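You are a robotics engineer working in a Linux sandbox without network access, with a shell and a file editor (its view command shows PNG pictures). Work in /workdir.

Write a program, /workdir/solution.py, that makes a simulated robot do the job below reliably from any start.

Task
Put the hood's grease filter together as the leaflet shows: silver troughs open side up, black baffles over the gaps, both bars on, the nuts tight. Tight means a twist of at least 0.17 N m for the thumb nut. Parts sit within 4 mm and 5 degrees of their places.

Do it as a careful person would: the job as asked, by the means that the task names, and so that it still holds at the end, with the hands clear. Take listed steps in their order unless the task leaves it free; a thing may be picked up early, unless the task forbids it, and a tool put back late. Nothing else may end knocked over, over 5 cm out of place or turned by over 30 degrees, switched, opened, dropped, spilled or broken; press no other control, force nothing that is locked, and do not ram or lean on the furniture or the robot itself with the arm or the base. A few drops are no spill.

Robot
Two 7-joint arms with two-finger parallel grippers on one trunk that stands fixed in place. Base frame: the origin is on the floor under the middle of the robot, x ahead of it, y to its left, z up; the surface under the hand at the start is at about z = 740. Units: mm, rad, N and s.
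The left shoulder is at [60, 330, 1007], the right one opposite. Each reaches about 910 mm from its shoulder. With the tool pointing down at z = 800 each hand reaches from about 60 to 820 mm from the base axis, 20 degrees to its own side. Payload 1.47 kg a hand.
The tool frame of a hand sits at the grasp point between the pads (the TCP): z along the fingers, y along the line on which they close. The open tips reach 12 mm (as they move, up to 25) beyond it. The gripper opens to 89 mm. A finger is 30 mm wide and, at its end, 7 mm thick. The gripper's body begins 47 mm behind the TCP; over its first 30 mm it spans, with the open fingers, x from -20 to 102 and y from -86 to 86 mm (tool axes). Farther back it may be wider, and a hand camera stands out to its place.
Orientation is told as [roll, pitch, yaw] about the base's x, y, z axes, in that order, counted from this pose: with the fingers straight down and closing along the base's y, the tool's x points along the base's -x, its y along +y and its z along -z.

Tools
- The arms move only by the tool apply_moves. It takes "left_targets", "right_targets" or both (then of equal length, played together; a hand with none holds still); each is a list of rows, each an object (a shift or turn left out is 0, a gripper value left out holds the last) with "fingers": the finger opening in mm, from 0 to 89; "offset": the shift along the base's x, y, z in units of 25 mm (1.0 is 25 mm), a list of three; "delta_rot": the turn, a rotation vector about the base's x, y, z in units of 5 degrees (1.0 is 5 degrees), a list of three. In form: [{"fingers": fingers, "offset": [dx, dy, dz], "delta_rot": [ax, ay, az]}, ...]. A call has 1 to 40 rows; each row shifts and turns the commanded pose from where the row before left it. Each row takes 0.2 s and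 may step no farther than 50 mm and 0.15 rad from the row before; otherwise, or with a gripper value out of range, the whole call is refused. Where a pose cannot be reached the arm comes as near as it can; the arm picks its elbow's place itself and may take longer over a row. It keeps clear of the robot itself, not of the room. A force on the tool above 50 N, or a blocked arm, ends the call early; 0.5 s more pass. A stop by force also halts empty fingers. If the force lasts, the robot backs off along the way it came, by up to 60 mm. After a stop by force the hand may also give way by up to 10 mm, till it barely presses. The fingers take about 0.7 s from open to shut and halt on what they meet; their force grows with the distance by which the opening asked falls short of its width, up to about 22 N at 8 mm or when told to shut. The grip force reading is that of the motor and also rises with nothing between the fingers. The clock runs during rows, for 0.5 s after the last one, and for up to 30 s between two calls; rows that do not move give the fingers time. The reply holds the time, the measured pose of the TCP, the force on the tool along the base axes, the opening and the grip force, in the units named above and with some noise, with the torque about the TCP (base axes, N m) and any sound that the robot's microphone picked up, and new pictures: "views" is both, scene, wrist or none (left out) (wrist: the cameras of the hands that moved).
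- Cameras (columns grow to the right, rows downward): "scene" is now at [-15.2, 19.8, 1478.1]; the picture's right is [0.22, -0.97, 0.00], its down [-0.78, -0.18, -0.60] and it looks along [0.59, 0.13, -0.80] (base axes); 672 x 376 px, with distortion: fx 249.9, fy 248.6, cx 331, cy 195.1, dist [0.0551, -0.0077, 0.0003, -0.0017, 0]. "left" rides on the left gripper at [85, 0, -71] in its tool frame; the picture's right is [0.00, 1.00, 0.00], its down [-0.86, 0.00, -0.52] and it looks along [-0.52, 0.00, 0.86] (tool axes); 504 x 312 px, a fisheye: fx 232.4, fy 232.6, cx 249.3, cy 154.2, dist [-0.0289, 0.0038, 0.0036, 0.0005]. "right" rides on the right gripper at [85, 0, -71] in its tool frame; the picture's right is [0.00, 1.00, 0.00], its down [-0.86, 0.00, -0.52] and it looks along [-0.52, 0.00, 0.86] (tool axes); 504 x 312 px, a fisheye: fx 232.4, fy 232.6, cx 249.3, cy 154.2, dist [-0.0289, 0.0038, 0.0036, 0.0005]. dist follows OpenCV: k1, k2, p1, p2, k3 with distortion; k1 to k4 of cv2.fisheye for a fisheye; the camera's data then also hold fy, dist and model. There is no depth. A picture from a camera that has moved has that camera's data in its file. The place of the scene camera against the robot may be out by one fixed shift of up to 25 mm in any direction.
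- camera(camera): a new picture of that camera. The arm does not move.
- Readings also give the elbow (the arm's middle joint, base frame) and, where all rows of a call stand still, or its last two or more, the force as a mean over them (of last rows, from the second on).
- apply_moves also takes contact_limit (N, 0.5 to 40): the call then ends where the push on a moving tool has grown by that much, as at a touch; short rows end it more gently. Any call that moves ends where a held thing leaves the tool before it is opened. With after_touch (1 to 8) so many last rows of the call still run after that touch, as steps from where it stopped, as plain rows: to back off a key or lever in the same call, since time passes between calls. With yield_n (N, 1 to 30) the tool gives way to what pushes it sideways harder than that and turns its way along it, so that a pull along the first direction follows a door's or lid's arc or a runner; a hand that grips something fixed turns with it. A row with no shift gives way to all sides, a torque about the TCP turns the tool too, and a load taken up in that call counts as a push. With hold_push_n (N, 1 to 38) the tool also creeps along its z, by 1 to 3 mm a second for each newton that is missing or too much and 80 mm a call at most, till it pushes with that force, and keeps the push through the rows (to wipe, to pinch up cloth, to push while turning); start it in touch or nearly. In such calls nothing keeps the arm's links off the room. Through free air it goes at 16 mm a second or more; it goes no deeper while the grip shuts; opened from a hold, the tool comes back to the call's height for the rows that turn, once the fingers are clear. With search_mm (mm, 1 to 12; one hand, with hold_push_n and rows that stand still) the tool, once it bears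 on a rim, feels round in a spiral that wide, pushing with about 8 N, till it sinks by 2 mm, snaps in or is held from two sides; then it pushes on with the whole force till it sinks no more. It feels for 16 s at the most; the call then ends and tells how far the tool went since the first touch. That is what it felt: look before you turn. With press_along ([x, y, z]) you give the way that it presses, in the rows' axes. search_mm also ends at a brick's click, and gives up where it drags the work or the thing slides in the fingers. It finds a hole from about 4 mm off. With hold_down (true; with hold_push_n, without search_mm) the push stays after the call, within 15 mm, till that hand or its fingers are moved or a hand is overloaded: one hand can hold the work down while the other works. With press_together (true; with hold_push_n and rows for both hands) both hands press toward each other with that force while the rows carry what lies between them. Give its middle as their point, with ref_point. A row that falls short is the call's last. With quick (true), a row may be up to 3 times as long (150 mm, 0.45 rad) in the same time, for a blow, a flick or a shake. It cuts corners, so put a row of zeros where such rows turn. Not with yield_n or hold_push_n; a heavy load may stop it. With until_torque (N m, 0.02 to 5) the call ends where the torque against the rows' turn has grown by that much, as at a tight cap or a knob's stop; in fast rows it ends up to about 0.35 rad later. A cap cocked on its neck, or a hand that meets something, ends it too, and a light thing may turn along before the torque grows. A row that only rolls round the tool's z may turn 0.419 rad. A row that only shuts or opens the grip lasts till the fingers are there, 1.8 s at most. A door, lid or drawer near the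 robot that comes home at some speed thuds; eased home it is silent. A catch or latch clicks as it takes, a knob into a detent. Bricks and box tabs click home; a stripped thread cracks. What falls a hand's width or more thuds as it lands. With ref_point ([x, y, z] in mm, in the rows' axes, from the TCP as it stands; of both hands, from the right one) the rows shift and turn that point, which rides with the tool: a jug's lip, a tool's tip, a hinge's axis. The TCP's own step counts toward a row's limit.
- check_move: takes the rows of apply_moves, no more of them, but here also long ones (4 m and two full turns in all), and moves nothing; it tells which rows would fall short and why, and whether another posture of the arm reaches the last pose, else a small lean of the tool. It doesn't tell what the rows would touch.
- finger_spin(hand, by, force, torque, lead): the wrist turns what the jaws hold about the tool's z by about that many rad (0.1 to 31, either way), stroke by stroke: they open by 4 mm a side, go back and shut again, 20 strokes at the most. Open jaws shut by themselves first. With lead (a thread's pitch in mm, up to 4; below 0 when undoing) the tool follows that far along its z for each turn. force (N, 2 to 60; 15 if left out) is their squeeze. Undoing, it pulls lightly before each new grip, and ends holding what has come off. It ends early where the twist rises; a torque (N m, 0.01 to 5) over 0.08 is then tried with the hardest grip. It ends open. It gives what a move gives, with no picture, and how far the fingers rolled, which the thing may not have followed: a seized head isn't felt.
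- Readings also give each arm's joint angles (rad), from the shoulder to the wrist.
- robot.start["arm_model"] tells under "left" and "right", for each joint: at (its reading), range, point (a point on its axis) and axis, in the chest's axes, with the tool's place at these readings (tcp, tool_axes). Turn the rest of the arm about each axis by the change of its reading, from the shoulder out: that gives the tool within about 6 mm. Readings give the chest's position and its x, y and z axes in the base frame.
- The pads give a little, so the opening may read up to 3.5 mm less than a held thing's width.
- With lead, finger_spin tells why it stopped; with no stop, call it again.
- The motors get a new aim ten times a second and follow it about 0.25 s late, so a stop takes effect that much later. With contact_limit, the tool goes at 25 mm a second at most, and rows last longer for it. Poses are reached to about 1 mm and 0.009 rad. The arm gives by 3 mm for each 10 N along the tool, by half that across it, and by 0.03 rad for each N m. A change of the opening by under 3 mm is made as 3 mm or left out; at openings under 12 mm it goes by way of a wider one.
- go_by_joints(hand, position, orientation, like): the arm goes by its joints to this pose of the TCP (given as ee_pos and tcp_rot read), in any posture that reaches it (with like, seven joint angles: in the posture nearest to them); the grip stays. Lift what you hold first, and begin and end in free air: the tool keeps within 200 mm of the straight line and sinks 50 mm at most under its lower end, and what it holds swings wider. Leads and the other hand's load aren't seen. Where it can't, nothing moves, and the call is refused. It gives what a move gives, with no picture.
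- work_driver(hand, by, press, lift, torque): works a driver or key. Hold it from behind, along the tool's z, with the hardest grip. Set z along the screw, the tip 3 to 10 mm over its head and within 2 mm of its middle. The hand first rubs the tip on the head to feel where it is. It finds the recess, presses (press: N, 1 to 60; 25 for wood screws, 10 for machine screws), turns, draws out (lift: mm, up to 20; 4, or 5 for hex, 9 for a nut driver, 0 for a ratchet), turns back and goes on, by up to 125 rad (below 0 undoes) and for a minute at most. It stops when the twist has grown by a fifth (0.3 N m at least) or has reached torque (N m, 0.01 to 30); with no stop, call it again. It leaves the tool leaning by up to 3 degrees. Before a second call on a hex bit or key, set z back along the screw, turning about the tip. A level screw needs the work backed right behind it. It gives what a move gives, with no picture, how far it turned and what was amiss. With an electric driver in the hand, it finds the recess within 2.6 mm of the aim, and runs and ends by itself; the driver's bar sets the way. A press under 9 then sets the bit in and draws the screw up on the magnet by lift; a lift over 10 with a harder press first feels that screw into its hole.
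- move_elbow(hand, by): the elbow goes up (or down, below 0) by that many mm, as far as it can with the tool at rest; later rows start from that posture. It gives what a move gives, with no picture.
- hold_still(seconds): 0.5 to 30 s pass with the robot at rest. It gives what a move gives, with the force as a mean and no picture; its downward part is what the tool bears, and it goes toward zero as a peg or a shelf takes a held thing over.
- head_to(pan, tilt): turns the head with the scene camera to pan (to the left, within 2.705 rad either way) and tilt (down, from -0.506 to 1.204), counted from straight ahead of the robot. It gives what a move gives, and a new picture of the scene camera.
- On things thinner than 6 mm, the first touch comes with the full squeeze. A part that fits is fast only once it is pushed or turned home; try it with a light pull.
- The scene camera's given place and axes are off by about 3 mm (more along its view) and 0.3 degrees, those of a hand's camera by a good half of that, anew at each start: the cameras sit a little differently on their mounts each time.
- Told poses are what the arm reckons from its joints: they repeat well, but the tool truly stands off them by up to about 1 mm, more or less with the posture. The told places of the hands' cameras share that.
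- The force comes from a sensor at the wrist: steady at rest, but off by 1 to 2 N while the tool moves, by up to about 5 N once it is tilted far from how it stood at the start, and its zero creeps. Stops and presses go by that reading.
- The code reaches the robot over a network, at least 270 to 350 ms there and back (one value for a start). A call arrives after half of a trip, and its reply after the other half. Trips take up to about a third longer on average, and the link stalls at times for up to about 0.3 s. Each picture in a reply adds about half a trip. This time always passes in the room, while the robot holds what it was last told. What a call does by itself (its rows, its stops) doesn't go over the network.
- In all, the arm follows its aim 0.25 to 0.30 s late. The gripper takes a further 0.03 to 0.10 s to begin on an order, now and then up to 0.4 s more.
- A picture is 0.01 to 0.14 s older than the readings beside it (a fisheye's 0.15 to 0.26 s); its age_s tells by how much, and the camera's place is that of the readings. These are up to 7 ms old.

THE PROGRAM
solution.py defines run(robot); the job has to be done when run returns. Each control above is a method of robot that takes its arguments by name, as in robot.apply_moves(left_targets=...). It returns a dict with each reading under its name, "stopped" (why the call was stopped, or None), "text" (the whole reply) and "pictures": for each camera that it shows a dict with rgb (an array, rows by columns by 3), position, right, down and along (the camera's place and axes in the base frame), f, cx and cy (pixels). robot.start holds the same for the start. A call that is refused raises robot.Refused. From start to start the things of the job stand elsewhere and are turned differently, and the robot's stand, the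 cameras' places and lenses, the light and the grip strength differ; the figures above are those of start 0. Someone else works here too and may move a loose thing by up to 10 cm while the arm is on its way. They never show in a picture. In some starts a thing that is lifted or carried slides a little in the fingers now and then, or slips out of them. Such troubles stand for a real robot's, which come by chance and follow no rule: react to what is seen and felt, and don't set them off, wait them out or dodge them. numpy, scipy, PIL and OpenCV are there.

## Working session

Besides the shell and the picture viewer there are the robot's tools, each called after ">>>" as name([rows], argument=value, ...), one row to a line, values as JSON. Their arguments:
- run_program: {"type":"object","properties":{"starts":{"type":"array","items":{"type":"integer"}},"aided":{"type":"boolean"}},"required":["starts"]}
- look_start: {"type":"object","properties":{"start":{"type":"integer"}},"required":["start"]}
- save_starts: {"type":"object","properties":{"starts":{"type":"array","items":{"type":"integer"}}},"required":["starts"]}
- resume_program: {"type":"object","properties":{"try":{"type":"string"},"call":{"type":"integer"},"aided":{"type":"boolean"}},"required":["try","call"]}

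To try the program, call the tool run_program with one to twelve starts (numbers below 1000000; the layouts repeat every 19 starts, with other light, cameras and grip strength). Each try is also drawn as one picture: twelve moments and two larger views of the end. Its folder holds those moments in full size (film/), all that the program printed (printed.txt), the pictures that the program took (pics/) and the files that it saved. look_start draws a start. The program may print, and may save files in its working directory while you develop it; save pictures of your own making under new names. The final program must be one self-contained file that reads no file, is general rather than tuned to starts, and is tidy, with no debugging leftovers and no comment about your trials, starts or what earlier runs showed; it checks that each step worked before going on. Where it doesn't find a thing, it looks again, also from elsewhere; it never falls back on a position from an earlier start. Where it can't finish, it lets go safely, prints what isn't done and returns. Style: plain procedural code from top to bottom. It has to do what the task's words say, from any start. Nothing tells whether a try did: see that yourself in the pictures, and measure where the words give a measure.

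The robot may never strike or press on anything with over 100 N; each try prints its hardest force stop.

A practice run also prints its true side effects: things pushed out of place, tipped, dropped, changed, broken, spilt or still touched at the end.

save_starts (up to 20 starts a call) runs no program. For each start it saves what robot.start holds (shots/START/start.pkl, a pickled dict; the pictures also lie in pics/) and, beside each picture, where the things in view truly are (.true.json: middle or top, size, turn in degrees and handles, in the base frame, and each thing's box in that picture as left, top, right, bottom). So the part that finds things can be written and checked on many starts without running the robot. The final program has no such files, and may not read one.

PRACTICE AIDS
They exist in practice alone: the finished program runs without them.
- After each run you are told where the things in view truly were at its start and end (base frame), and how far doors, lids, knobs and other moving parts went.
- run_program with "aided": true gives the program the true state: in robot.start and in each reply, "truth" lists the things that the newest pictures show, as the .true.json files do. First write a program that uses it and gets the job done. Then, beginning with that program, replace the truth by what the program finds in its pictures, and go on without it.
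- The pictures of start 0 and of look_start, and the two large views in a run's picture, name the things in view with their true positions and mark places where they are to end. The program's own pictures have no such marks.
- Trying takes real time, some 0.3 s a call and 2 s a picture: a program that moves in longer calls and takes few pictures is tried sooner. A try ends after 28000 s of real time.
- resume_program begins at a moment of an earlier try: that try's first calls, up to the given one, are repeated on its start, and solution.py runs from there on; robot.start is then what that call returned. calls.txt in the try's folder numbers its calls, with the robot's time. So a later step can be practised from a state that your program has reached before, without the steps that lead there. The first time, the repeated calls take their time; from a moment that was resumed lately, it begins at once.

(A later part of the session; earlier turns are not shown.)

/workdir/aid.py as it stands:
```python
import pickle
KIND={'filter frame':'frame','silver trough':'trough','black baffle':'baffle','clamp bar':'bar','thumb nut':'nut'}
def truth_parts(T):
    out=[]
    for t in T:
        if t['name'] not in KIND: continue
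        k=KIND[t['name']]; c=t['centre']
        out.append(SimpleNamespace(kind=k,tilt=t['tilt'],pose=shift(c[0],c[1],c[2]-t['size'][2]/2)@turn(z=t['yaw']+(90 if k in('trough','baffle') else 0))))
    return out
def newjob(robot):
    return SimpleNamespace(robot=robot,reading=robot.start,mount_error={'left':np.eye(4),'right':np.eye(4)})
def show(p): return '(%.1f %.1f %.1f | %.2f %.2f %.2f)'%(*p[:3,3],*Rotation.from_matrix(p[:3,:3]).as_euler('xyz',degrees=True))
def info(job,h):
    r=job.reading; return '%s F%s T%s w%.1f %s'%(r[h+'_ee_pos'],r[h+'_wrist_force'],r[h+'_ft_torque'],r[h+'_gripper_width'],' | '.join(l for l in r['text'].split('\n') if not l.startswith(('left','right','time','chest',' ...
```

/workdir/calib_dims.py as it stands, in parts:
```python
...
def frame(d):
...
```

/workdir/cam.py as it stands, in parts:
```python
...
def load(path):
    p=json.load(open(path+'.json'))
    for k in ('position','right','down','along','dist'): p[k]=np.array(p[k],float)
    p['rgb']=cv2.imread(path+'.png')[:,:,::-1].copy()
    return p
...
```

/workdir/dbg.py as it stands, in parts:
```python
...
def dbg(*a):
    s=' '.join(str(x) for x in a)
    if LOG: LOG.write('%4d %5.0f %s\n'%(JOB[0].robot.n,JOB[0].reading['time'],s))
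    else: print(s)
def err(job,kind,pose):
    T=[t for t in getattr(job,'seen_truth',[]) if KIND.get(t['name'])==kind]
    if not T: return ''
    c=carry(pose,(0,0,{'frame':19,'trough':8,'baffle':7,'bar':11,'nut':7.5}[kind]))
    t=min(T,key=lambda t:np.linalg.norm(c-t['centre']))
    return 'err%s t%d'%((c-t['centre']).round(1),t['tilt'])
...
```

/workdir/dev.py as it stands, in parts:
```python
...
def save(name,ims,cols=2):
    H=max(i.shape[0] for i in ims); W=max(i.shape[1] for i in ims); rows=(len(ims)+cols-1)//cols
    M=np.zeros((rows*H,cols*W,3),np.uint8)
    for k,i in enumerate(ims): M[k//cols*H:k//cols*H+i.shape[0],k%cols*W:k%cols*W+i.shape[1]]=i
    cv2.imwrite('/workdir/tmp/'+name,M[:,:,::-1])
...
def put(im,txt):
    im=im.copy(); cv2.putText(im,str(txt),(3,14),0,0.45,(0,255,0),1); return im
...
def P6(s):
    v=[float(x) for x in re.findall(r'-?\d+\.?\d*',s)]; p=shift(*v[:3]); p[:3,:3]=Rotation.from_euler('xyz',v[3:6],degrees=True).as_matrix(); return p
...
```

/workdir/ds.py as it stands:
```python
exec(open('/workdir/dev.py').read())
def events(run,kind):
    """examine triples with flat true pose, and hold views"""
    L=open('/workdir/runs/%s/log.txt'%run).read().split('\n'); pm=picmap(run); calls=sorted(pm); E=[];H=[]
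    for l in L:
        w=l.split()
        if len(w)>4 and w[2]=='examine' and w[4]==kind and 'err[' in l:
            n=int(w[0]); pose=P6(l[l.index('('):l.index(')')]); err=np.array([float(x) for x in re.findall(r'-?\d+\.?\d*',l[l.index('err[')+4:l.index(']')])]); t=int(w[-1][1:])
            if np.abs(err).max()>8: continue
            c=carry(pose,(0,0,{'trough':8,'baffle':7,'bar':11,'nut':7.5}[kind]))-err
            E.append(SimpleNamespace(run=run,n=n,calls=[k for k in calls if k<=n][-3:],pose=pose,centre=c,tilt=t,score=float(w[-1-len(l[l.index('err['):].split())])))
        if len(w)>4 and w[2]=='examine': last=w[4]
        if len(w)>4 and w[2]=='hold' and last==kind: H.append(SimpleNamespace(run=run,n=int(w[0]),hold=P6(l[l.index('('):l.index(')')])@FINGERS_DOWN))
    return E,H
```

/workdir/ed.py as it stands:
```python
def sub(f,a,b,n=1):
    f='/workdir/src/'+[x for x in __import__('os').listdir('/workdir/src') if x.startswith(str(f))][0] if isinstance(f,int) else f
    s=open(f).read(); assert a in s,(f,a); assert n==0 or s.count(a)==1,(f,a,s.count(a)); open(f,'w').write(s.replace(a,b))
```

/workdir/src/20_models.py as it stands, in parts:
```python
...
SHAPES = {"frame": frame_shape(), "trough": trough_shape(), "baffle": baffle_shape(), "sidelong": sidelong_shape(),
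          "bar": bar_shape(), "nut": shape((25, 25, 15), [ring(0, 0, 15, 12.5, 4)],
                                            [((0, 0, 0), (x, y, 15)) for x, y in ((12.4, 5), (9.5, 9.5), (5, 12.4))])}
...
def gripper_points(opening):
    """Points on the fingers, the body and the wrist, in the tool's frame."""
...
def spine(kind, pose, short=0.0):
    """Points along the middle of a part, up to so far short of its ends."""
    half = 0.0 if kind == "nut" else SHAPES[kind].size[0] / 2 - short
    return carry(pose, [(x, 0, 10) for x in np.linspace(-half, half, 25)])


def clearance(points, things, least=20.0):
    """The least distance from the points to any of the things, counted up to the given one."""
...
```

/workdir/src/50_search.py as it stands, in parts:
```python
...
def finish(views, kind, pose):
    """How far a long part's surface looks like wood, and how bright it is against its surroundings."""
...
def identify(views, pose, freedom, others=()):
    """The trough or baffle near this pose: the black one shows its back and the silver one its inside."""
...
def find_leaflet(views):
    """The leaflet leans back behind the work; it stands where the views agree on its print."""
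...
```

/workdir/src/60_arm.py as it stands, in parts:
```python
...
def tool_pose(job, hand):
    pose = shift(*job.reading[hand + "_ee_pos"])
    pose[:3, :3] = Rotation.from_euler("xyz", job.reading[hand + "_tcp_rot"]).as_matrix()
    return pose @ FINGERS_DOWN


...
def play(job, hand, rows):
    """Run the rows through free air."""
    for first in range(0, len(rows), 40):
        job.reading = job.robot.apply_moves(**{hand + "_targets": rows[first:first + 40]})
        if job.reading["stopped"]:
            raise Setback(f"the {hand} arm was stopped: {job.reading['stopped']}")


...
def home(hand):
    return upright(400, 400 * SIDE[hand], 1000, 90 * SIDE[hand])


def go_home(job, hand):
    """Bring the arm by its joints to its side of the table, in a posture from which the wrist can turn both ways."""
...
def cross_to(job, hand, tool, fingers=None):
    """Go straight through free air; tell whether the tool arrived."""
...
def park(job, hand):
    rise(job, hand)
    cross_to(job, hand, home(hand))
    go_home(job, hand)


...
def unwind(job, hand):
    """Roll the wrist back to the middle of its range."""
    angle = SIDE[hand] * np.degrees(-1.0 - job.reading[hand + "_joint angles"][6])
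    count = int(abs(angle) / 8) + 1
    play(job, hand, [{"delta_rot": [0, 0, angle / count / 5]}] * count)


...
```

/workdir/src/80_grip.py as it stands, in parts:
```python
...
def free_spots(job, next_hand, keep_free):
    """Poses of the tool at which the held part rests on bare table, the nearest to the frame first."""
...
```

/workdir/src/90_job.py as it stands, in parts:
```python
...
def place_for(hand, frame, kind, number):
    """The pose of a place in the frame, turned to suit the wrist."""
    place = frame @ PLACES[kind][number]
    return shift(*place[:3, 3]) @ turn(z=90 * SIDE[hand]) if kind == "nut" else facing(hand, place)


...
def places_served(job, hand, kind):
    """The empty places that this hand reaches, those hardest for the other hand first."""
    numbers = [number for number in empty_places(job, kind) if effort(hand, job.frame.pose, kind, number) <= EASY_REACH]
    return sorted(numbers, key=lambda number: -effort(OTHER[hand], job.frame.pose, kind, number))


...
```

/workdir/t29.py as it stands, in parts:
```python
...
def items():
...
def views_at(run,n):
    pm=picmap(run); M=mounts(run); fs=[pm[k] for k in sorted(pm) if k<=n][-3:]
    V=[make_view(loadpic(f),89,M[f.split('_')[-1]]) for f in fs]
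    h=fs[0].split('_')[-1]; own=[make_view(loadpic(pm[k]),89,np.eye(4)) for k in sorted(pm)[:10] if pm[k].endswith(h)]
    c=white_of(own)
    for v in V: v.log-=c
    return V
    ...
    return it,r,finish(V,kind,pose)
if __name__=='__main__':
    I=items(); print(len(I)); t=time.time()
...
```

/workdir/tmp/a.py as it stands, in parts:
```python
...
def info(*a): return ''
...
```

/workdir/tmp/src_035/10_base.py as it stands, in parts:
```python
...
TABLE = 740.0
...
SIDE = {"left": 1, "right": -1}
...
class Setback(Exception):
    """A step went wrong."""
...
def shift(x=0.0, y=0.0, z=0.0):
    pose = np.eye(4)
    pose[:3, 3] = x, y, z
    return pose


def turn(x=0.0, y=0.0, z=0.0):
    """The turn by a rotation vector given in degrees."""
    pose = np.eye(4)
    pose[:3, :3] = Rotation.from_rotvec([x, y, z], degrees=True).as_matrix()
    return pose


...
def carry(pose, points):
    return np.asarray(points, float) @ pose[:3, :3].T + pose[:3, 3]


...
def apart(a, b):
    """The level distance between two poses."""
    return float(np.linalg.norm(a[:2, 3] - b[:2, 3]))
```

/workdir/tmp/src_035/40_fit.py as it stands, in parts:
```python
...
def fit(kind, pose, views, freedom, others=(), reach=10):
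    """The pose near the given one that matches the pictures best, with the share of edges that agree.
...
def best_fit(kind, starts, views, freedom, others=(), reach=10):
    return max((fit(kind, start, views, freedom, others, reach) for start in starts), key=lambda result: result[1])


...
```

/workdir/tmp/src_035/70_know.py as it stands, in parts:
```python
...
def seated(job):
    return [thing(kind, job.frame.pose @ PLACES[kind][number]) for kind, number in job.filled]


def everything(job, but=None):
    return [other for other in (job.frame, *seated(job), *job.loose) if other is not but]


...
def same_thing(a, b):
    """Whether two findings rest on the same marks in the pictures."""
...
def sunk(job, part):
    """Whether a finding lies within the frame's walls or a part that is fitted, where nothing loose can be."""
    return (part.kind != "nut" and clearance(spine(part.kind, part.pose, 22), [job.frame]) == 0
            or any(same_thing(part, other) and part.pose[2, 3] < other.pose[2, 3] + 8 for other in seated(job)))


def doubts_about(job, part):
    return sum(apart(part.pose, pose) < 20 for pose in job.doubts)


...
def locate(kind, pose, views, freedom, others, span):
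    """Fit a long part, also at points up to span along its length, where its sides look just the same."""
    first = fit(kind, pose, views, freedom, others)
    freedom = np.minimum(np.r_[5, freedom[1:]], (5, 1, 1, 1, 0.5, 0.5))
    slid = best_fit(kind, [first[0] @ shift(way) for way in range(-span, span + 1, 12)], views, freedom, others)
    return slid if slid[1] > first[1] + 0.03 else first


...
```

```bash
cd /workdir && cp tmp/solution_final_3fbcd.py solution.py; sed -n '9,30p' runs/038_start301/log.txt | cut -c1-200; awk '$1>=44' runs/038_start301/joints.txt | cut -c1-150 | head -40; sed -n '50,100p' runs/038_start301/calls.txt | cut -c1-140 | awk 'NR<=14 || NR>40'
```

```text
  45    95    grip w30/43 room 5.0 shallow 0.7 exact 0 cost -5.6
  47    98    near (451.0 368.2 773.0 | -17.30 -0.22 88.86) seen 0.82 0.2
  50   102    aim 0.4 (0.2 -0.6 0.2 | 0.12 0.09 -0.09)
  52   107    shut [451.3, 368.1, 773.0] F[0.4, -0.1, 0.7] T[0.04, 0.1, 0.01] w30.3 
  53   109    HOME [0.161, -0.154, -0.281, 2.763, -0.037, 0.23, -1.681] [451.2, 368.1, 834.3] F[0.2, -0.2, -0.7] T[0.0, 0.03, 0.01] w30.3 
  60   128    taken [469.6, -19.7, 939.7] F[-0.6, 0.7, 0.6] T[-0.1, 0.0, -0.1] w30.3  [525.0, 21.0, 940.3] F[1.2, 0.1, -2.9] T[-0.43, 0.03, -0.2] w30.0 
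  64   135 SETBACK it found no way there; nothing moved | [469.6, -19.6, 939.7] F[-0.6, 0.8, 0.3] T[-0.05, 0.01, -0.11] w30.3 
  64   135    truth []
  95   150    SHORT (395.5 300.7 824.1 | 0.00 0.00 -91.14) (-199.5 50.1 -71.3 | -51.51 27.79 -70.63) [0.326, 0.267, 0.361, 2.173, 1.56, 0.639, 3.068]
  46 apply left [433.5, 368.7, 833.7] [-0.302, -0.002, 1.552] [0.044, -0.209, -0.164, 2.822, 0.03, 0.225, -1.74] [50.1, 339.0, 1304.1]
  48 apply left [442.2, 368.0, 803.4] [-0.304, -0.002, 1.552] [0.131, -0.061, -0.215, 2.803, 0.169, 0.098, -1.841] [94.1, 336.9, 1303.1]
  49 apply left [442.1, 368.0, 803.6] [-0.304, -0.002, 1.552] [0.131, -0.063, -0.215, 2.805, 0.169, 0.098, -1.841] [94.1, 336.9, 1303.1]
  50 apply left [442.1, 368.0, 803.6] [-0.304, -0.002, 1.552] [0.131, -0.063, -0.215, 2.805, 0.169, 0.098, -1.841] [94.1, 336.9, 1303.1]
  51 apply left [451.6, 368.1, 773.0] [-0.3, -0.009, 1.552] [0.122, 0.101, -0.106, 2.737, 0.602, 0.005, -2.175] [140.9, 326.0, 1292.9]
  52 apply left [451.3, 368.1, 773.0] [-0.3, -0.009, 1.552] [0.124, 0.099, -0.108, 2.738, 0.6, 0.003, -2.171] [141.0, 324.9, 1293.0]
  53 apply left [451.2, 368.1, 834.3] [-0.3, -0.009, 1.552] [0.161, -0.154, -0.281, 2.763, -0.037, 0.23, -1.681] [66.9, 343.9, 1304.1]
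  54 apply left [451.0, 368.2, 889.7] [-0.3, -0.009, 1.552] [0.185, -0.333, -0.314, 2.71, -0.152, 0.454, -1.593] [15.2, 355.0, 1300.1]
  55 go_by left [400.3, 399.5, 1000.1] [-0.002, -0.002, 1.573] [-0.157, -0.44, -0.037, 2.368, -0.017, 1.21, -1.756] [-16.0, 320.0, 1295.1]
  56 go_by right [469.8, -170.4, 939.9] [1.571, -0.002, 0.0] [-0.325, 0.339, 0.101, 2.29, 1.353, 1.655, 2.079] [201.1, -372.1, 1266.1]
  57 go_by left [525.1, 21.0, 940.1] [1.567, 0.0, 3.14] [-0.155, 0.475, 0.337, 2.105, 1.607, 1.363, -1.0] [239.2, 340.0, 1245.0]
  58 apply right [470.0, -65.7, 939.9] [1.57, 0.005, 0.0] [-0.173, 0.325, 0.23, 2.323, 1.576, 1.485, 2.077] [202.0, -341.9, 1267.9]
  59 apply right [469.7, -19.4, 939.9] [1.57, 0.005, 0.0] [-0.103, 0.34, 0.288, 2.304, 1.674, 1.407, 2.07] [206.1, -329.8, 1266.0]
  60 apply right [469.6, -19.7, 939.7] [1.57, 0.005, 0.0] [-0.105, 0.34, 0.288, 2.304, 1.674, 1.407, 2.07] [206.1, -329.8, 1266.0]
  61 apply left [525.0, 21.0, 940.3] [1.567, -0.002, 3.14] [-0.155, 0.475, 0.337, 2.105, 1.607, 1.363, -0.998] [238.9, 341.0, 1244.9]
  62 apply left [524.9, 140.8, 940.9] [1.567, -0.002, 3.14] [-0.328, 0.456, 0.213, 2.114, 1.403, 1.566, -0.983] [228.9, 376.0, 1246.9]
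  63 go_by left [399.9, 400.6, 999.7] [0.002, 0.0, 1.569] [-0.155, -0.438, -0.042, 2.367, -0.019, 1.213, -1.759] [-15.9, 320.0, 1295.1]
  95 apply right [441.6, 100.2, 895.4] [0.899, 0.485, -0.358] [0.326, 0.267, 0.361, 2.173, 1.56, 0.639, 3.068] [171.9, -272.1, 1277.0]
50 102.5 s apply_moves
51 105.3 s apply_moves
52 106.8 s apply_moves
53 108.6 s apply_moves
54 110.5 s apply_moves
55 112.4 s go_by_joints
56 117.8 s go_by_joints
57 122.0 s go_by_joints
58 123.6 s apply_moves
59 127.0 s apply_moves
60 128.4 s apply_moves
61 129.9 s apply_moves
62 132.0 s apply_moves
63 134.8 s go_by_joints
90 145.3 s check_move
91 145.7 s check_move
92 146.1 s check_move
93 146.6 s check_move
94 149.5 s apply_moves
```

```bash
cd /workdir && for s in 198 204 305; do echo == $s; grep -E "taken|down|SHORT|SETBACK|HOME" runs/038_start$s/log.txt | cut -c1-190; done
```

```text
== 198
  51   106    HOME [0.119, -0.147, -0.086, 2.744, -0.052, 0.288, -1.492] [448.7, 314.2, 832.4] F[0.8, -0.7, -0.5] T[0.12, 0.12, 0.02] w30.0 
  58   126    taken [439.6, -20.1, 939.6] F[2.1, 0.3, 0.1] T[-0.19, -0.01, 0.1] w30.0  [494.9, 19.6, 940.3] F[0.0, -3.6, 0.8] T[0.1, 0.2, -0.41] w30.0 
  65   149    down (382.3 158.7 765.3 | 0.00 0.00 -90.00) above 4.3 True
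  96   196    HOME [0.063, 0.356, 0.161, 2.023, -0.077, 0.777, -1.302] [565.9, -219.2, 824.0] F[0.4, 0.3, -0.2] T[-0.05, 0.05, -0.01] w30.8 
 103   217    taken [440.3, 19.9, 939.9] F[1.7, -3.6, 0.5] T[-0.24, 0.15, -0.25] w31.2  [495.7, -21.1, 939.5] F[-0.1, 0.3, -1.2] T[0.1, -0.08, 0.03] w30.8 
 110   237    down (382.3 403.7 765.3 | 0.00 0.00 90.00) above 2.7 True
 133   269    HOME [0.068, 0.281, 0.049, 2.128, -0.014, 0.731, -1.391] [551.7, 272.5, 824.2] F[0.1, -0.5, -0.9] T[0.08, 0.01, -0.01] w30.0 
 140   290    taken [440.2, -14.0, 953.0] F[0.3, -2.2, 0.1] T[-0.12, -0.07, 0.16] w15.5  [495.8, 15.1, 955.3] F[0.0, 0.3, 1.7] T[0.25, 0.27, -0.25] w30.0 
 147   312    down (302.3 83.7 765.3 | 0.00 0.00 -90.00) above 9.6 True
 178   364    HOME [0.08, 0.525, 0.134, 1.759, -0.093, 0.864, -1.311] [626.6, -218.3, 823.9] F[0.5, 0.2, -0.9] T[-0.03, 0.07, 0.0] w30.8 
 185   384    taken [439.6, 13.0, 953.7] F[0.0, -3.0, 0.7] T[0.18, 0.0, -0.2] w13.6  [495.7, -14.1, 954.3] F[0.6, 1.2, -1.1] T[-0.07, 0.03, 0.15] w30.8 
 192   407    down (242.3 3.7 765.3 | 0.00 0.00 90.00) above 9.0 True
 224   460    HOME [0.038, 0.483, 0.016, 1.82, -0.012, 0.838, -1.51] [624.5, 300.8, 823.7] F[-0.7, -0.4, -0.6] T[0.07, -0.11, 0.0] w30.0 
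 231   480    taken [440.2, -19.9, 939.8] F[0.3, 0.1, 0.6] T[0.07, 0.03, 0.29] w30.0  [495.5, 19.7, 940.2] F[1.7, -3.7, 1.7] T[-0.18, 0.16, -0.5] w30.0 
 237   500    down (625.5 355.9 775.2 | 0.00 0.00 -90.06) above 45.9 False
 237   500 SETBACK the trough could not be set down | [519.9, 227.2, 821.1] F[0.2, 0.4, -0.9] T[-0.04, 0.02, 0.01] w30.0 
 241   506    down (625.5 355.9 775.2 | 0.00 0.00 -90.06) above 46.0 False
== 204
  53   104    HOME [0.059, 0.232, -0.007, 2.199, 0.016, 0.716, -1.569] [534.5, 303.6, 824.0] F[-0.4, 0.4, -0.6] T[-0.06, -0.06, 0.02] w29.9 
  60   123    taken [440.1, -19.8, 940.4] F[-0.4, 0.3, 0.1] T[-0.16, 0.02, -0.04] w29.9  [495.0, 19.3, 939.8] F[-0.7, 0.2, -1.0] T[0.06, -0.01, 0.12] w29.9 
  67   146    down (478.4 83.1 765.3 | 0.00 0.00 -90.00) above 3.0 True
  98   193    HOME [0.079, 0.49, 0.134, 1.815, -0.089, 0.841, -1.307] [615.4, -219.0, 823.9] F[0.2, 0.0, -0.6] T[0.0, 0.03, 0.01] w31.3 
 105   213    taken [440.1, 19.6, 939.5] F[-0.8, 0.5, -0.6] T[-0.17, -0.01, 0.13] w30.8  [495.5, -20.7, 939.9] F[-0.4, 0.1, -0.9] T[0.05, 0.0, -0.04] w30.8 
 112   233    down (438.4 253.1 765.3 | 0.00 0.00 90.00) above 1.0 True
 135   263    HOME [-0.047, 0.4, 0.106, 1.953, -0.058, 0.792, -1.515] [595.1, 302.6, 823.7] F[0.0, -0.1, -0.6] T[0.0, 0.01, 0.01] w29.9 
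 142   283    taken [440.7, -13.9, 953.5] F[0.5, -2.4, -0.3] T[-0.11, 0.1, -0.05] w15.6  [495.7, 14.1, 955.1] F[-0.1, 2.8, 2.6] T[0.11, 0.07, -0.06] w29.9 
 149   304    down (398.4 83.1 765.3 | 0.00 0.00 -90.00) above 8.1 True
 180   352    HOME [0.087, 0.675, 0.115, 1.508, -0.08, 0.963, -1.344] [674.5, -219.2, 823.9] F[0.1, -0.2, -1.2] T[0.03, 0.01, 0.02] w31.3 
 187   372    taken [440.3, 13.9, 953.9] F[0.0, 1.1, 0.9] T[-0.16, 0.07, 0.1] w13.6  [495.3, -14.4, 954.3] F[-0.2, -0.4, -1.4] T[0.22, -0.11, -0.06] w30.8 
 194   394    down (338.4 3.1 765.3 | 0.00 0.00 90.00) above 9.5 True
 227   445    HOME [0.028, 0.578, 0.024, 1.667, -0.01, 0.901, -1.552] [655.0, 299.9, 824.2] F[0.0, 0.2, -0.3] T[-0.04, 0.01, 0.01] w29.9 
 234   464    taken [439.8, -19.9, 939.9] F[-0.2, -0.1, 1.2] T[-0.14, -0.03, 0.03] w29.9  [495.1, 19.5, 939.7] F[-0.3, 0.7, -2.1] T[0.07, -0.04, 0.05] w29.9 
 240   485    down (656.6 354.9 775.2 | 0.00 0.00 -92.00) above 47.6 False
 240   485 SETBACK the trough could not be set down | [534.4, 213.8, 822.8] F[0.3, 0.1, -1.1] T[0.01, 0.03, 0.01] w29.9 
 243   490    down (656.6 354.9 775.2 | 0.00 0.00 -92.00) above 44.5 False
== 305
  53   107    HOME [0.356, 0.042, -0.141, 2.463, 0.08, 0.59, -0.82] [467.7, 235.6, 825.5] F[0.3, -0.2, -0.5] T[0.03, 0.05, 0.0] w31.0 
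  60   127    taken [439.3, -19.9, 940.1] F[-1.5, -4.2, 2.5] T[-0.12, -0.05, -0.22] w31.0  [495.0, 20.1, 939.6] F[0.1, 0.5, -1.7] T[0.22, -0.14, 0.09] w30.2 
  67   150    down (382.0 -24.0 765.3 | 0.00 0.00 -90.00) above 1.9 True
 100   200    HOME [0.065, 0.34, 0.148, 2.044, -0.07, 0.761, -1.379] [564.1, -225.1, 824.5] F[0.1, 0.1, -0.7] T[0.01, 0.01, 0.02] w31.0 
 107   221    taken [439.5, 20.2, 939.9] F[-0.1, 0.5, 0.8] T[0.05, -0.03, 0.1] w31.0  [494.7, -20.7, 940.6] F[-1.3, -3.5, 2.3] T[0.06, 0.05, -0.2] w31.0 
 114   242    down (342.0 146.0 765.3 | 0.00 0.00 90.00) above 2.6 True
 145   292    HOME [0.096, 0.333, 0.063, 2.049, -0.037, 0.761, -1.388] [567.1, 251.4, 824.6] F[-0.3, -0.1, -0.8] T[0.01, -0.04, -0.01] w29.9 
 152   313    taken [440.8, -13.7, 953.9] F[-0.4, -3.1, -0.4] T[-0.17, -0.05, 0.03] w15.5  [495.3, 14.6, 953.9] F[-0.3, 1.2, 0.1] T[0.47, -0.07, -0.14] w29.9 
 159   333    down (382.0 -274.0 765.3 | 0.00 0.00 -90.00) above 9.9 True
 181   362    HOME [0.016, 0.457, 0.108, 1.864, -0.065, 0.817, -1.44] [613.7, -267.5, 824.3] F[0.1, -0.5, -0.6] T[0.09, -0.01, 0.01] w31.0 
 188   382    taken [439.8, 13.5, 953.6] F[-0.5, 0.5, 0.7] T[-0.03, -0.03, 0.05] w13.7  [495.2, -14.7, 954.7] F[-0.1, -2.0, -1.1] T[0.31, -0.12, -0.11] w31.0 
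 195   405    down (262.0 -29.0 765.3 | 0.00 0.00 90.00) above 9.3 True
 228   460    HOME [0.073, 0.503, 0.073, 1.791, -0.04, 0.845, -1.403] [627.2, 250.3, 824.9] F[0.1, 0.3, -0.7] T[-0.06, 0.03, -0.01] w29.9 
 235   481    taken [439.9, -20.4, 940.0] F[-1.2, -4.0, 1.7] T[-0.11, -0.05, -0.21] w29.9  [494.9, 19.7, 939.4] F[0.1, 0.4, -0.6] T[0.27, -0.11, 0.06] w29.9 
 242   505    down (262.0 301.0 765.3 | 0.00 0.00 -90.00) above 3.3 True
 275   555    HOME [0.093, 0.654, 0.091, 1.539, -0.065, 0.948, -1.475] [671.2, -228.7, 824.1] F[-0.3, -0.4, -0.8] T[0.06, -0.06, 0.01] w31.0 
 282   574    taken [439.7, 19.3, 939.8] F[0.1, 0.3, 0.9] T[0.28, -0.07, 0.04] w31.0  [495.3, -20.8, 940.4] F[-1.0, -4.2, 0.7] T[-0.26, -0.02, -0.2] w31.0 
 288   596    down (676.8 -283.2 775.2 | 0.00 0.00 95.97) above 45.6 False
 288   596 SETBACK the baffle could not be set down | [571.7, -178.3, 820.8] F[-0.3, 0.0, -0.8] T[-0.02, -0.04, 0.0] w31.0 
 292   602    down (676.8 -283.2 775.2 | 0.00 0.00 95.97) above 45.9 False
```

```bash
cd /workdir && cat > /tmp/e2.py <<'EOF'
from ed import sub
sub(60,'''def unwind(job, hand):
    """Roll the wrist back to the middle of its range."""
    angle = SIDE[hand] * np.degrees(-1.0 - job.reading[hand + "_joint angles"][6])
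    count = int(abs(angle) / 8) + 1
    play(job, hand, [{"delta_rot": [0, 0, angle / count / 5]}] * count)


''','')
sub(60,'''def swing_to(''','''def unwind(job, hand):
    """Roll the wrist back to the middle of its range."""
    angle = SIDE[hand] * np.degrees(1.0 + job.reading[hand + "_joint angles"][6])
    count = int(abs(angle) / 8) + 1
    play(job, hand, [{"delta_rot": (tool_pose(job, hand)[:3, 2] * angle / count / 5).tolist()}] * count)


def swing_to(''')
sub(60,'''    swing_to(job, hand, home(hand), [-0.2, -0.3, 0, 2.2, 0, 1.1, -1.8])
''','''    try:
        swing_to(job, hand, home(hand), HOME_POSTURE)
    except job.robot.Refused:
        dbg('   REFUSED', job.reading[hand + "_joint angles"], info(job, hand))  #DBG
        unwind(job, hand)
        cross_to(job, hand, home(hand))
        swing_to(job, hand, home(hand), HOME_POSTURE)
''')
sub(10,'''STRAIGHT_ELBOW = 0.45
''','''STRAIGHT_ELBOW = 0.45
HOME_POSTURE = [-0.2, -0.3, 0, 2.2, 0, 1.1, -1.8]
''')
sub(80,'''        go_home(job, free)
        go_home(job, job.hand)
''','''        for hand in (free, job.hand):
            unwind(job, hand)
            park(job, hand)
''')
sub(80,'''    go_home(job, giver)
    swing_to(job, taker''','''    park(job, giver)
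    swing_to(job, taker''')
sub(80,'''def free_spots(job, next_hand, keep_free):''','''def free_spots(job, next_hand, keep_free, room):''')
sub(80,'''clearance(points, around, 48) >= 48 and clearance(carry(tool, gripper_points(50)), around) > 10
''','''clearance(points, around, room) >= room
                    and clearance(carry(tool, gripper_points(50)), around) > 10
''')
sub(80,'''    spots = islice(free_spots(job, next_hand, keep_free), 30)
''','''    spots = (tool for room in (48, 28) for tool in islice(free_spots(job, next_hand, keep_free, room), 30))
''')
EOF
python3 - < /tmp/e2.py
cat > t31.py <<'EOF'
exec(open('t29.py').read().split("if __name__")[0])
def flips():
    out=[]
    for f in sorted(glob.glob('runs/03[78]_*/log.txt')):
        run=f.split('/')[1]
        for l in open(f):
            w=l.split()
            if len(w)>4 and w[2]=='LOOKED':
                if run=='037_start204' and False: continue
                out.append((run,int(w[0]),w[3],P6(l[l.index('('):l.index(')')]),int(w[4]),False))
    return out
if __name__=='__main__':
    I=flips(); R=Pool(2).map(work,I); pickle.dump(R,open('tmp/flips.pkl','wb')); ims=[]
    for it,r,f in R:
        V=views_at(it[0],it[1]); form=max(r,key=lambda k:r[k][1])
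        print(it[0],it[1],it[2],it[4],{k:(round(v[1],2),round(v[0][2,3])) for k,v in r.items()},'diff %.2f'%(r['trough'][1]-r['baffle'][1]),np.round(finish(V,'baffle' if form!='trough' else form,r[form][0]),2))
        ims.append(put(V[0].rgb,'%s %s %d'%(it[0][-3:],it[2],it[4])))
    save('flips.png',[cv2.resize(i,None,fx=0.7,fy=0.7) for i in ims],5)
EOF
python3 t31.py
```

```text
037_start198 80 trough 90 {'trough': (0.59, 741), 'baffle': (0.73, 742), 'sidelong': (0.51, 727)} diff -0.14 [0.01 0.18]
037_start204 75 trough 90 {'trough': (0.59, 741), 'baffle': (0.72, 741), 'sidelong': (0.52, 728)} diff -0.14 [0.   0.14]
037_start204 129 baffle 45 {'trough': (0.4, 731), 'baffle': (0.52, 755), 'sidelong': (0.83, 740)} diff -0.12 [-0.05 -1.07]
037_start204 169 baffle 90 {'trough': (0.77, 740), 'baffle': (0.75, 731), 'sidelong': (0.52, 726)} diff 0.02 [-0.04 -1.19]
038_start198 73 trough 90 {'trough': (0.55, 739), 'baffle': (0.69, 740), 'sidelong': (0.54, 726)} diff -0.14 [0.01 0.07]
038_start198 81 trough 90 {'trough': (0.55, 738), 'baffle': (0.68, 740), 'sidelong': (0.5, 727)} diff -0.13 [-0.02 -0.07]
038_start198 118 baffle 90 {'trough': (0.82, 741), 'baffle': (0.78, 732), 'sidelong': (0.55, 724)} diff 0.04 [-0.06 -1.15]
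038_start198 155 trough 45 {'trough': (0.44, 742), 'baffle': (0.47, 737), 'sidelong': (0.67, 740)} diff -0.03 [ 0.02 -0.28]
038_start198 163 trough 45 {'trough': (0.36, 731), 'baffle': (0.44, 754), 'sidelong': (0.8, 740)} diff -0.08 [-0.  -0.1]
038_start198 200 baffle 45 {'trough': (0.37, 738), 'baffle': (0.52, 755), 'sidelong': (0.84, 740)} diff -0.15 [-0.03 -0.98]
038_start198 208 baffle 45 {'trough': (0.48, 729), 'baffle': (0.49, 729), 'sidelong': (0.8, 739)} diff -0.02 [-0.03 -1.13]
038_start204 75 trough 90 {'trough': (0.59, 740), 'baffle': (0.77, 741), 'sidelong': (0.5, 726)} diff -0.18 [ 0.03 -0.08]
038_start204 83 trough 90 {'trough': (0.52, 753), 'baffle': (0.64, 740), 'sidelong': (0.48, 727)} diff -0.13 [-0.03 -0.15]
038_start204 120 baffle 90 {'trough': (0.78, 740), 'baffle': (0.73, 731), 'sidelong': (0.5, 727)} diff 0.05 [-0.08 -1.13]
038_start204 157 trough 45 {'trough': (0.44, 752), 'baffle': (0.47, 729), 'sidelong': (0.75, 740)} diff -0.04 [ 0.02 -0.14]
038_start204 165 trough 45 {'trough': (0.37, 736), 'baffle': (0.44, 736), 'sidelong': (0.75, 741)} diff -0.08 [-0.01 -0.14]
038_start204 202 baffle 45 {'trough': (0.36, 753), 'baffle': (0.5, 754), 'sidelong': (0.81, 740)} diff -0.13 [-0.03 -1.03]
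038_start204 210 baffle 45 {'trough': (0.41, 752), 'baffle': (0.57, 755), 'sidelong': (0.88, 740)} diff -0.15 [-0.03 -1.1 ]
038_start305 75 trough 90 {'trough': (0.52, 740), 'baffle': (0.76, 741), 'sidelong': (0.53, 726)} diff -0.24 [0.04 0.06]
038_start305 83 trough 90 {'trough': (0.52, 741), 'baffle': (0.65, 741), 'sidelong': (0.51, 728)} diff -0.13 [-0.02 -0.05]
038_start305 122 baffle 90 {'trough': (0.75, 740), 'baffle': (0.75, 731), 'sidelong': (0.54, 726)} diff 0.00 [-0.05 -1.13]
038_start305 130 baffle 90 {'trough': (0.74, 740), 'baffle': (0.74, 729), 'sidelong': (0.48, 725)} diff -0.01 [ 0.02 -0.82]
038_start305 167 trough 45 {'trough': (0.41, 753), 'baffle': (0.45, 754), 'sidelong': (0.74, 740)} diff -0.04 [ 0.04 -0.49]
038_start305 203 baffle 45 {'trough': (0.44, 735), 'baffle': (0.53, 753), 'sidelong': (0.78, 738)} diff -0.09 [-0.02 -1.02]
038_start305 211 baffle 45 {'trough': (0.38, 729), 'baffle': (0.48, 729), 'sidelong': (0.82, 740)} diff -0.10 [-0.01 -1.11]
038_start305 250 trough 90 {'trough': (0.57, 741), 'baffle': (0.74, 741), 'sidelong': (0.53, 726)} diff -0.17 [-0.13  0.09]
038_start305 258 trough 90 {'trough': (0.55, 740), 'baffle': (0.72, 740), 'sidelong': (0.53, 727)} diff -0.16 [-0.06 -0.08]
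```

View /workdir/tmp/flips.png

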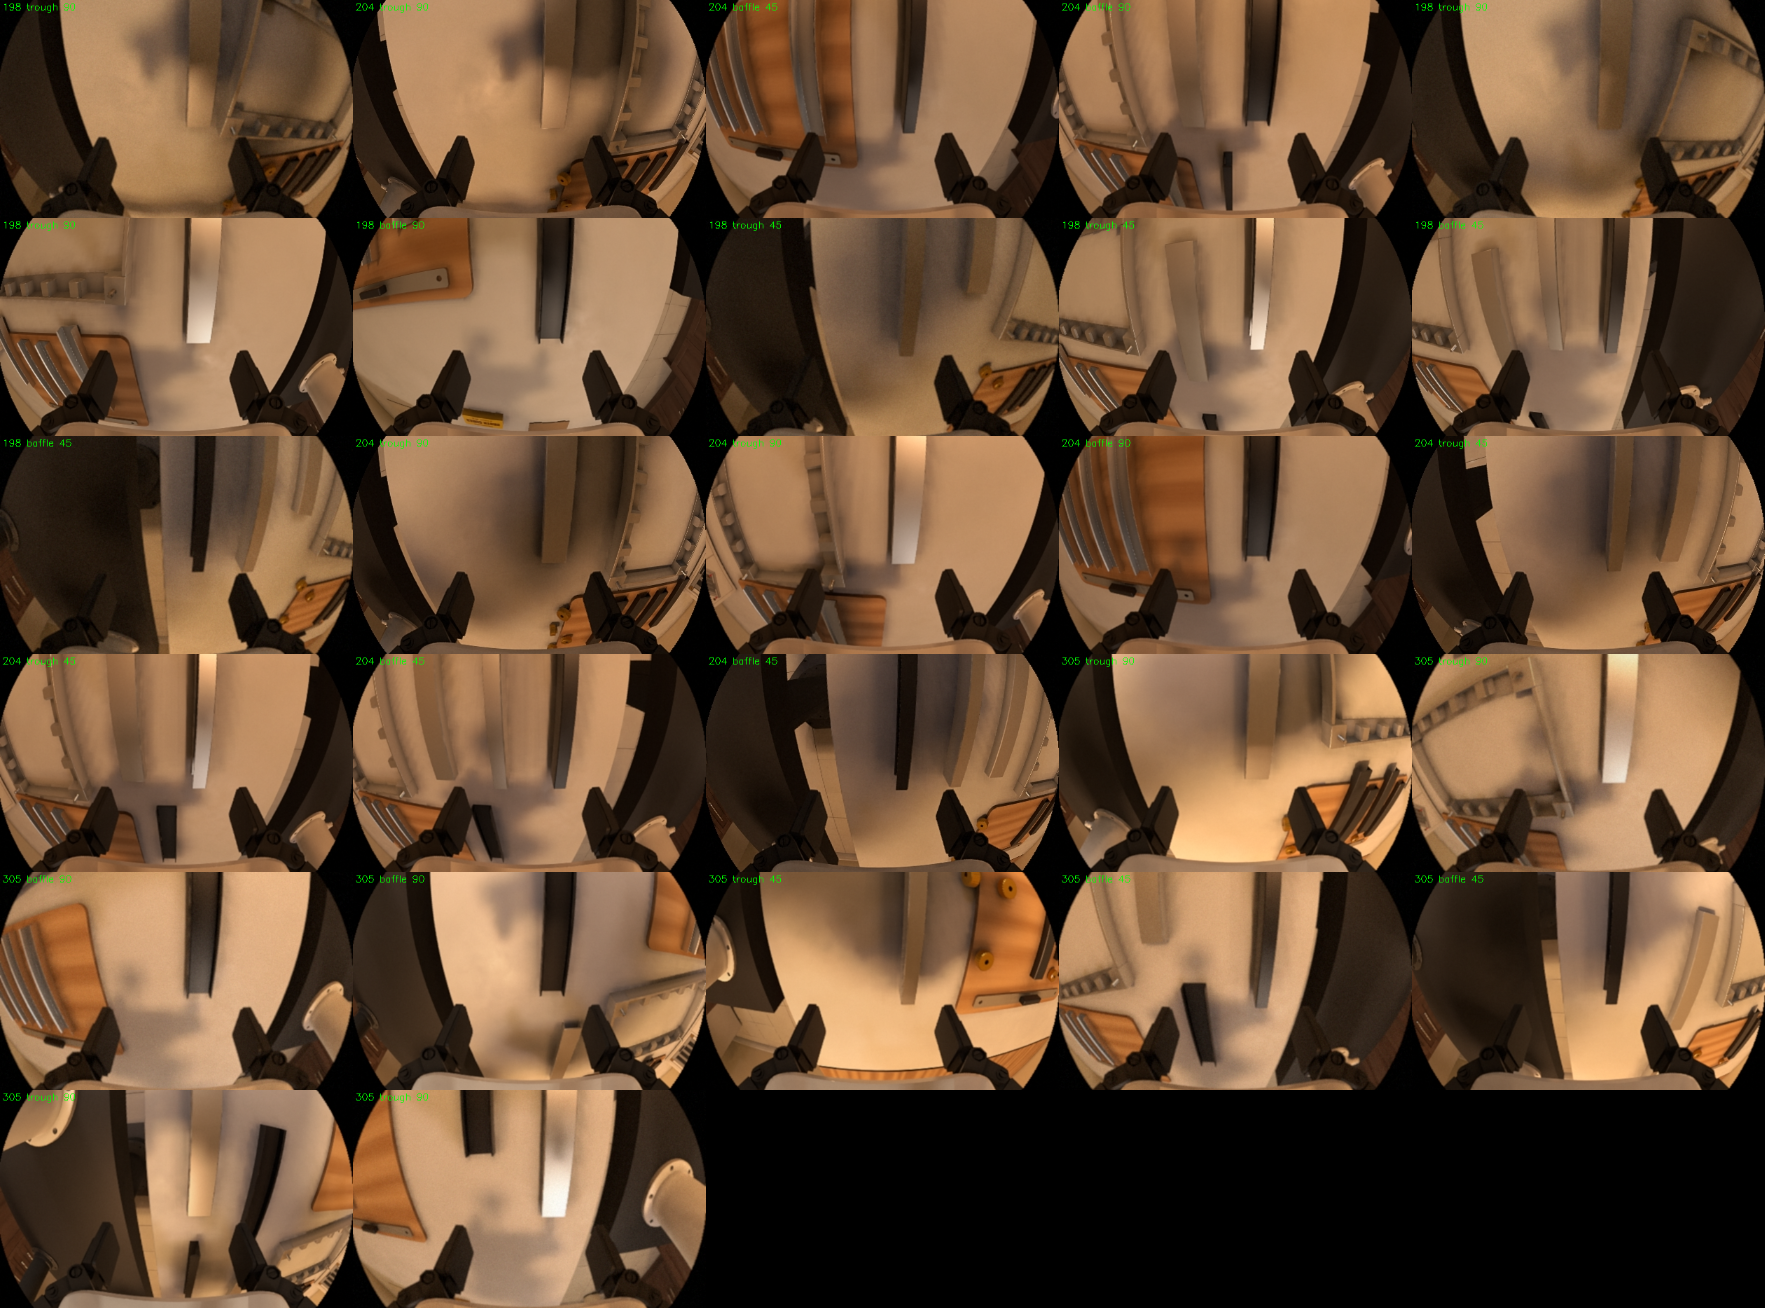

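```bash
cd /workdir && cat > t32.py <<'EOF'
exec(open('t29.py').read().split("if __name__")[0])
def w2(x):
    it,r,f=x; V=views_at(it[0],it[1]); pt,pb=r['trough'][0],r['baffle'][0]; T=(1,0.5,0.5,1,0.3,0.3)
    return fit('baffle',pt,V,T,reach=4)[1],fit('trough',pb,V,T,reach=4)[1]
if __name__=='__main__':
    R=[x for x in pickle.load(open('tmp/forms.pkl','rb')) if not x[0][5] and not (x[0][0]=='035_start204' and x[0][1]>380)]
    F=[x for x in pickle.load(open('tmp/flips.pkl','rb')) if x[0][4]==90]
    E=Pool(2).map(w2,R+F); pickle.dump((R,F,E),open('tmp/e.pkl','wb'))
    for name,idx in (('trough up',[i for i,x in enumerate(R) if x[0][2]=='trough']),('baffle up',[i for i,x in enumerate(R) if x[0][2]=='baffle']),('trough flipped',[len(R)+i for i,x in enumerate(F) if x[0][2]=='trough']),('baffle flipped',[len(R)+i for i,x in enumerate(F) if x[0][2]=='baffle'])):
        A=R+F; st=np.array([A[i][1]['trough'][1] for i in idx]); sb=np.array([A[i][1]['baffle'][1] for i in idx]); bt=np.array([E[i][0] for i in idx]); tb=np.array([E[i][1] for i in idx])
        dz=np.array([(A[i][1]['trough'][0]-A[i][1]['baffle'][0])[2,3] for i in idx]); P=lambda a:np.percentile(a,[0,1,5,50,95,99,100]).round(2)
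        print(name,len(idx)); print('  free',P(st-sb)); print('  at pt',P(st-bt)); print('  at pb',P(tb-sb)); print('  dz',P(dz)); print('  mean',P(st-(sb+bt)/2))
EOF
time python3 t32.py
```

```text
trough up 237
  free [-0.08 -0.05 -0.03  0.04  0.08  0.11  0.14]
  at pt [-0.    0.02  0.06  0.13  0.19  0.21  0.22]
  at pb [-0.24 -0.23 -0.21 -0.11  0.02  0.04  0.11]
  dz [-7.71 -6.15 -3.95  7.48 12.6  13.31 14.11]
  mean [-0.01  0.01  0.02  0.08  0.12  0.15  0.16]
baffle up 180
  free [-0.35 -0.31 -0.29 -0.23 -0.17 -0.14 -0.12]
  at pt [-0.33 -0.31 -0.28 -0.21  0.06  0.09  0.1 ]
  at pb [-0.37 -0.32 -0.3  -0.24 -0.18 -0.14 -0.13]
  dz [-2.5  -1.59 -0.77  0.47 12.59 14.29 14.8 ]
  mean [-0.34 -0.31 -0.28 -0.21 -0.09 -0.06 -0.05]
trough flipped 10
  free [-0.24 -0.24 -0.22 -0.14 -0.13 -0.13 -0.13]
  at pt [-0.22 -0.22 -0.19 -0.13  0.03  0.08  0.1 ]
  at pb [-0.27 -0.27 -0.24 -0.16 -0.12 -0.12 -0.12]
  dz [-1.67 -1.67 -1.64 -0.58  7.53 12.34 13.54]
  mean [-0.23 -0.23 -0.2  -0.14 -0.05 -0.02 -0.01]
baffle flipped 5
  free [-0.01 -0.01 -0.    0.02  0.04  0.05  0.05]
  at pt [0.07 0.07 0.07 0.09 0.13 0.13 0.13]
  at pb [-0.21 -0.21 -0.2  -0.16 -0.12 -0.12 -0.12]
  dz [ 8.6   8.61  8.66  8.97 11.27 11.7  11.8 ]
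  mean [0.03 0.03 0.03 0.06 0.08 0.08 0.09]
real	0m50.531s
user	1m35.477s
sys	0m4.338s
```

```bash
cd /workdir && cat > /tmp/e3.py <<'EOF'
from ed import sub
sub(50,'''def finish(views, kind, pose):
    """How far a long part's surface looks like wood, and how bright it is against its surroundings."""
    length, width = SHAPES[kind].size[:2] / 2
    top = {"trough": 7, "baffle": 14, "bar": 5}[kind]
    start = 40 if kind == "bar" else 0
''','''def finish(views, form, pose):
    """How far a long part's surface looks like wood, and how bright it is against its surroundings."""
    length, width = SHAPES[form].size[:2] / 2
    top = {"trough": 7, "baffle": 14, "sidelong": 30, "bar": 5}[form]
    start = 40 if form == "bar" else 0
''')
sub(70,'''    return (part.kind != "nut" and clearance(spine(part.kind, part.pose, 22), [job.frame]) == 0
            or any(same_thing(part, other) and part.pose[2, 3] < other.pose[2, 3] + 8 for other in seated(job)))
''','''    return (part.kind != "nut" and clearance(spine(part.form, part.pose, 22), [job.frame]) == 0
            or any(same_thing(part, other) and apart(part.pose, other.pose) < 100
                   and part.pose[2, 3] < other.pose[2, 3] + 8 for other in seated(job)))


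def buried(job, form, pose):
    """Whether a long part in this pose would reach into the table or a board."""
    points = spine(form, pose @ shift(z=-5), 10)
    return points[:, 2].min() < TABLE or clearance(points, job.boards) == 0
''')
sub(70,'''0.5 * sunk(job, part) - 0.1 * doubts_about(job, part)''','''0.6 * sunk(job, part) - 0.15 * doubts_about(job, part)''')
sub(70,'''    job.leaflet = max(filter(None, (job.leaflet, find_leaflet(views))), key=lambda leaflet: leaflet.score)
''','''    if job.leaflet is None or job.leaflet.score < 0.8:
        job.leaflet = max(filter(None, (job.leaflet, find_leaflet(views))), key=lambda leaflet: leaflet.score)
''')
sub(70,'''part.pose = fit(part.kind, start,''','''part.pose = fit(part.form, start,''')
sub(70,'''fit(other.kind, other.pose,''','''fit(other.form, other.pose,''')
sub(70,'''def examine(job, hand, part):
    """Look closely at a loose part and at its neighbours."""
    others = everything(job, but=part)
''','''def fit_long_part(job, part, views):
    """Find out how a long part lies: it may lean on something, stand on its side or be upside down."""
    others, top = everything(job, but=part), part.pose @ shift(z=SHAPES[part.form].size[2] - 7)
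    findings = []
    for form in ("bar",) if part.kind == "bar" else ("trough", "baffle", "sidelong"):
        starts = [shift(z=higher) @ top @ turn(*tilt) @ shift(z=7 - SHAPES[form].size[2])
                  for higher in (0, 9, -9) for tilt in ((0, 0), (18, 0), (-18, 0), (0, 5), (0, -5))]
        fits = [fit(form, start, views, (6, 3, 3, 6, 1.5, 1.5), others) for start in starts]
        pose = max(fits, key=lambda result: result[1] - 0.1 * buried(job, form, result[0]))[0]
        pose, score = locate(form, pose, views, (3, 1, 1, 3, 0.7, 0.7), others, 96)
        findings.append((score - 0.1 * buried(job, form, pose) + 0.09 * (form == "trough"), score, form, pose))
    dbg('   forms', [(f[2], round(f[0], 2), round(f[3][2, 3])) for f in findings])  #DBG
    _, part.score, part.form, part.pose = max(findings, key=lambda finding: finding[0])
    part.boxes = SHAPES[part.form].boxes
    if part.kind != "bar":
        silver = finish(views, part.form, part.pose)[1] > (-0.5 if part.form == "baffle" else -0.72)
        part.score *= silver == (part.kind == "trough")


def examine(job, hand, part):
    """Look closely at a loose part and at its neighbours."""
    expected = part.pose
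''')
sub(70,'''        starts = [part.pose @ shift(z=8) @ turn(*tilt) @ shift(z=-8)
                  for tilt in ((0, 0), (18, 0), (-18, 0), (0, 5), (0, -5))]
        pose = best_fit(part.kind, starts, views, (6, 3, 3, 6, 1.5, 1.5), others)[0]
        part.pose, part.score = locate(part.kind, pose, views, (3, 1, 1, 3, 0.7, 0.7), others, 96)
        if part.kind != "bar":
            part.score *= identify(views, part.pose, (1, 1, 1, 1, 0.5, 0.5), others).kind == part.kind
    dbg('examine', hand, part.kind, show(part.pose), '%.2f' % part.score, err(job, part.kind, part.pose))  #DBG
''','''        fit_long_part(job, part, views)
    dbg('examine', hand, part.kind, show(part.pose), '%.2f' % part.score, err(job, part.kind, part.pose), '' if part.form == part.kind else 'FORM ' + part.form)  #DBG
''')
sub(70,'''        job.doubts.append(part.pose)
        raise Setback(f"the {part.kind} is not where it was seen")''','''        job.doubts += [part.pose, expected] if apart(part.pose, expected) > 20 else [part.pose]
        raise Setback(f"the {part.kind} is not where it was seen")''')
sub(90,'''    for number in places_served(job, hand, part.kind):
        place = place_for(hand, job.frame.pose, part.kind, number)
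        above''','''    for number in places_served(job, hand, part.kind) if part.form == part.kind else ():
        place = place_for(hand, job.frame.pose, part.kind, number)
        above''')
EOF
python3 - < /tmp/e3.py; cat sv.py; grep -n "def show" -A4 aid.py
```

```text
# replay of surveys from logged runs
exec(open('/workdir/ds.py').read()); OFFLINE=1; exec(open('/workdir/dbg.py').read())
def surveys(run):
    L=open('/workdir/runs/%s/log.txt'%run).read().split('\n'); pm=picmap(run); calls=sorted(pm); out=[]; filled=[]; frame=None; cal={}
    for l in L:
        w=l.split()
        if len(w)<4: continue
        if w[2]=='cal': cal[w[3]]=P6(l[l.index('('):l.index(')')])
        if w[2]=='seat' and (w[3],int(w[4])) not in filled: filled.append((w[3],int(w[4])))
        if w[2]=='stock':
            out.append(SimpleNamespace(run=run,n=int(w[0]),files=[pm[k] for k in calls if k<=int(w[0])][-10:],filled=list(filled),frame=P6(l[l.index('('):l.index(')')]),cal=dict(cal)))
    return out
class R:
    def check_move(s,**k): return {'every row is in reach':1}
def load_survey(s):
    V=[make_view(loadpic(f),89,s.cal.get(f.split('_')[-1],np.eye(4))) for f in s.files]
    for own in (V[:5],V[5:]):
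        c=white_of(own)
        for v in own: v.log-=c
    job=SimpleNamespace(robot=R(),hand=None,held=None,frame=thing('frame',s.frame),leaflet=None,loose=[],filled=list(s.filled),doubts=[],home=None)
    return job,V
12:def show(p): return '(%.1f %.1f %.1f | %.2f %.2f %.2f)'%(*p[:3,3],*Rotation.from_matrix(p[:3,:3]).as_euler('xyz',degrees=True))
13-def info(job,h):
14-    r=job.reading; return '%s F%s T%s w%.1f %s'%(r[h+'_ee_pos'],r[h+'_wrist_force'],r[h+'_ft_torque'],r[h+'_gripper_width'],' | '.join(l for l in r['text'].split('\n') if not l.startswith(('left','right','time','chest','head'))))
```

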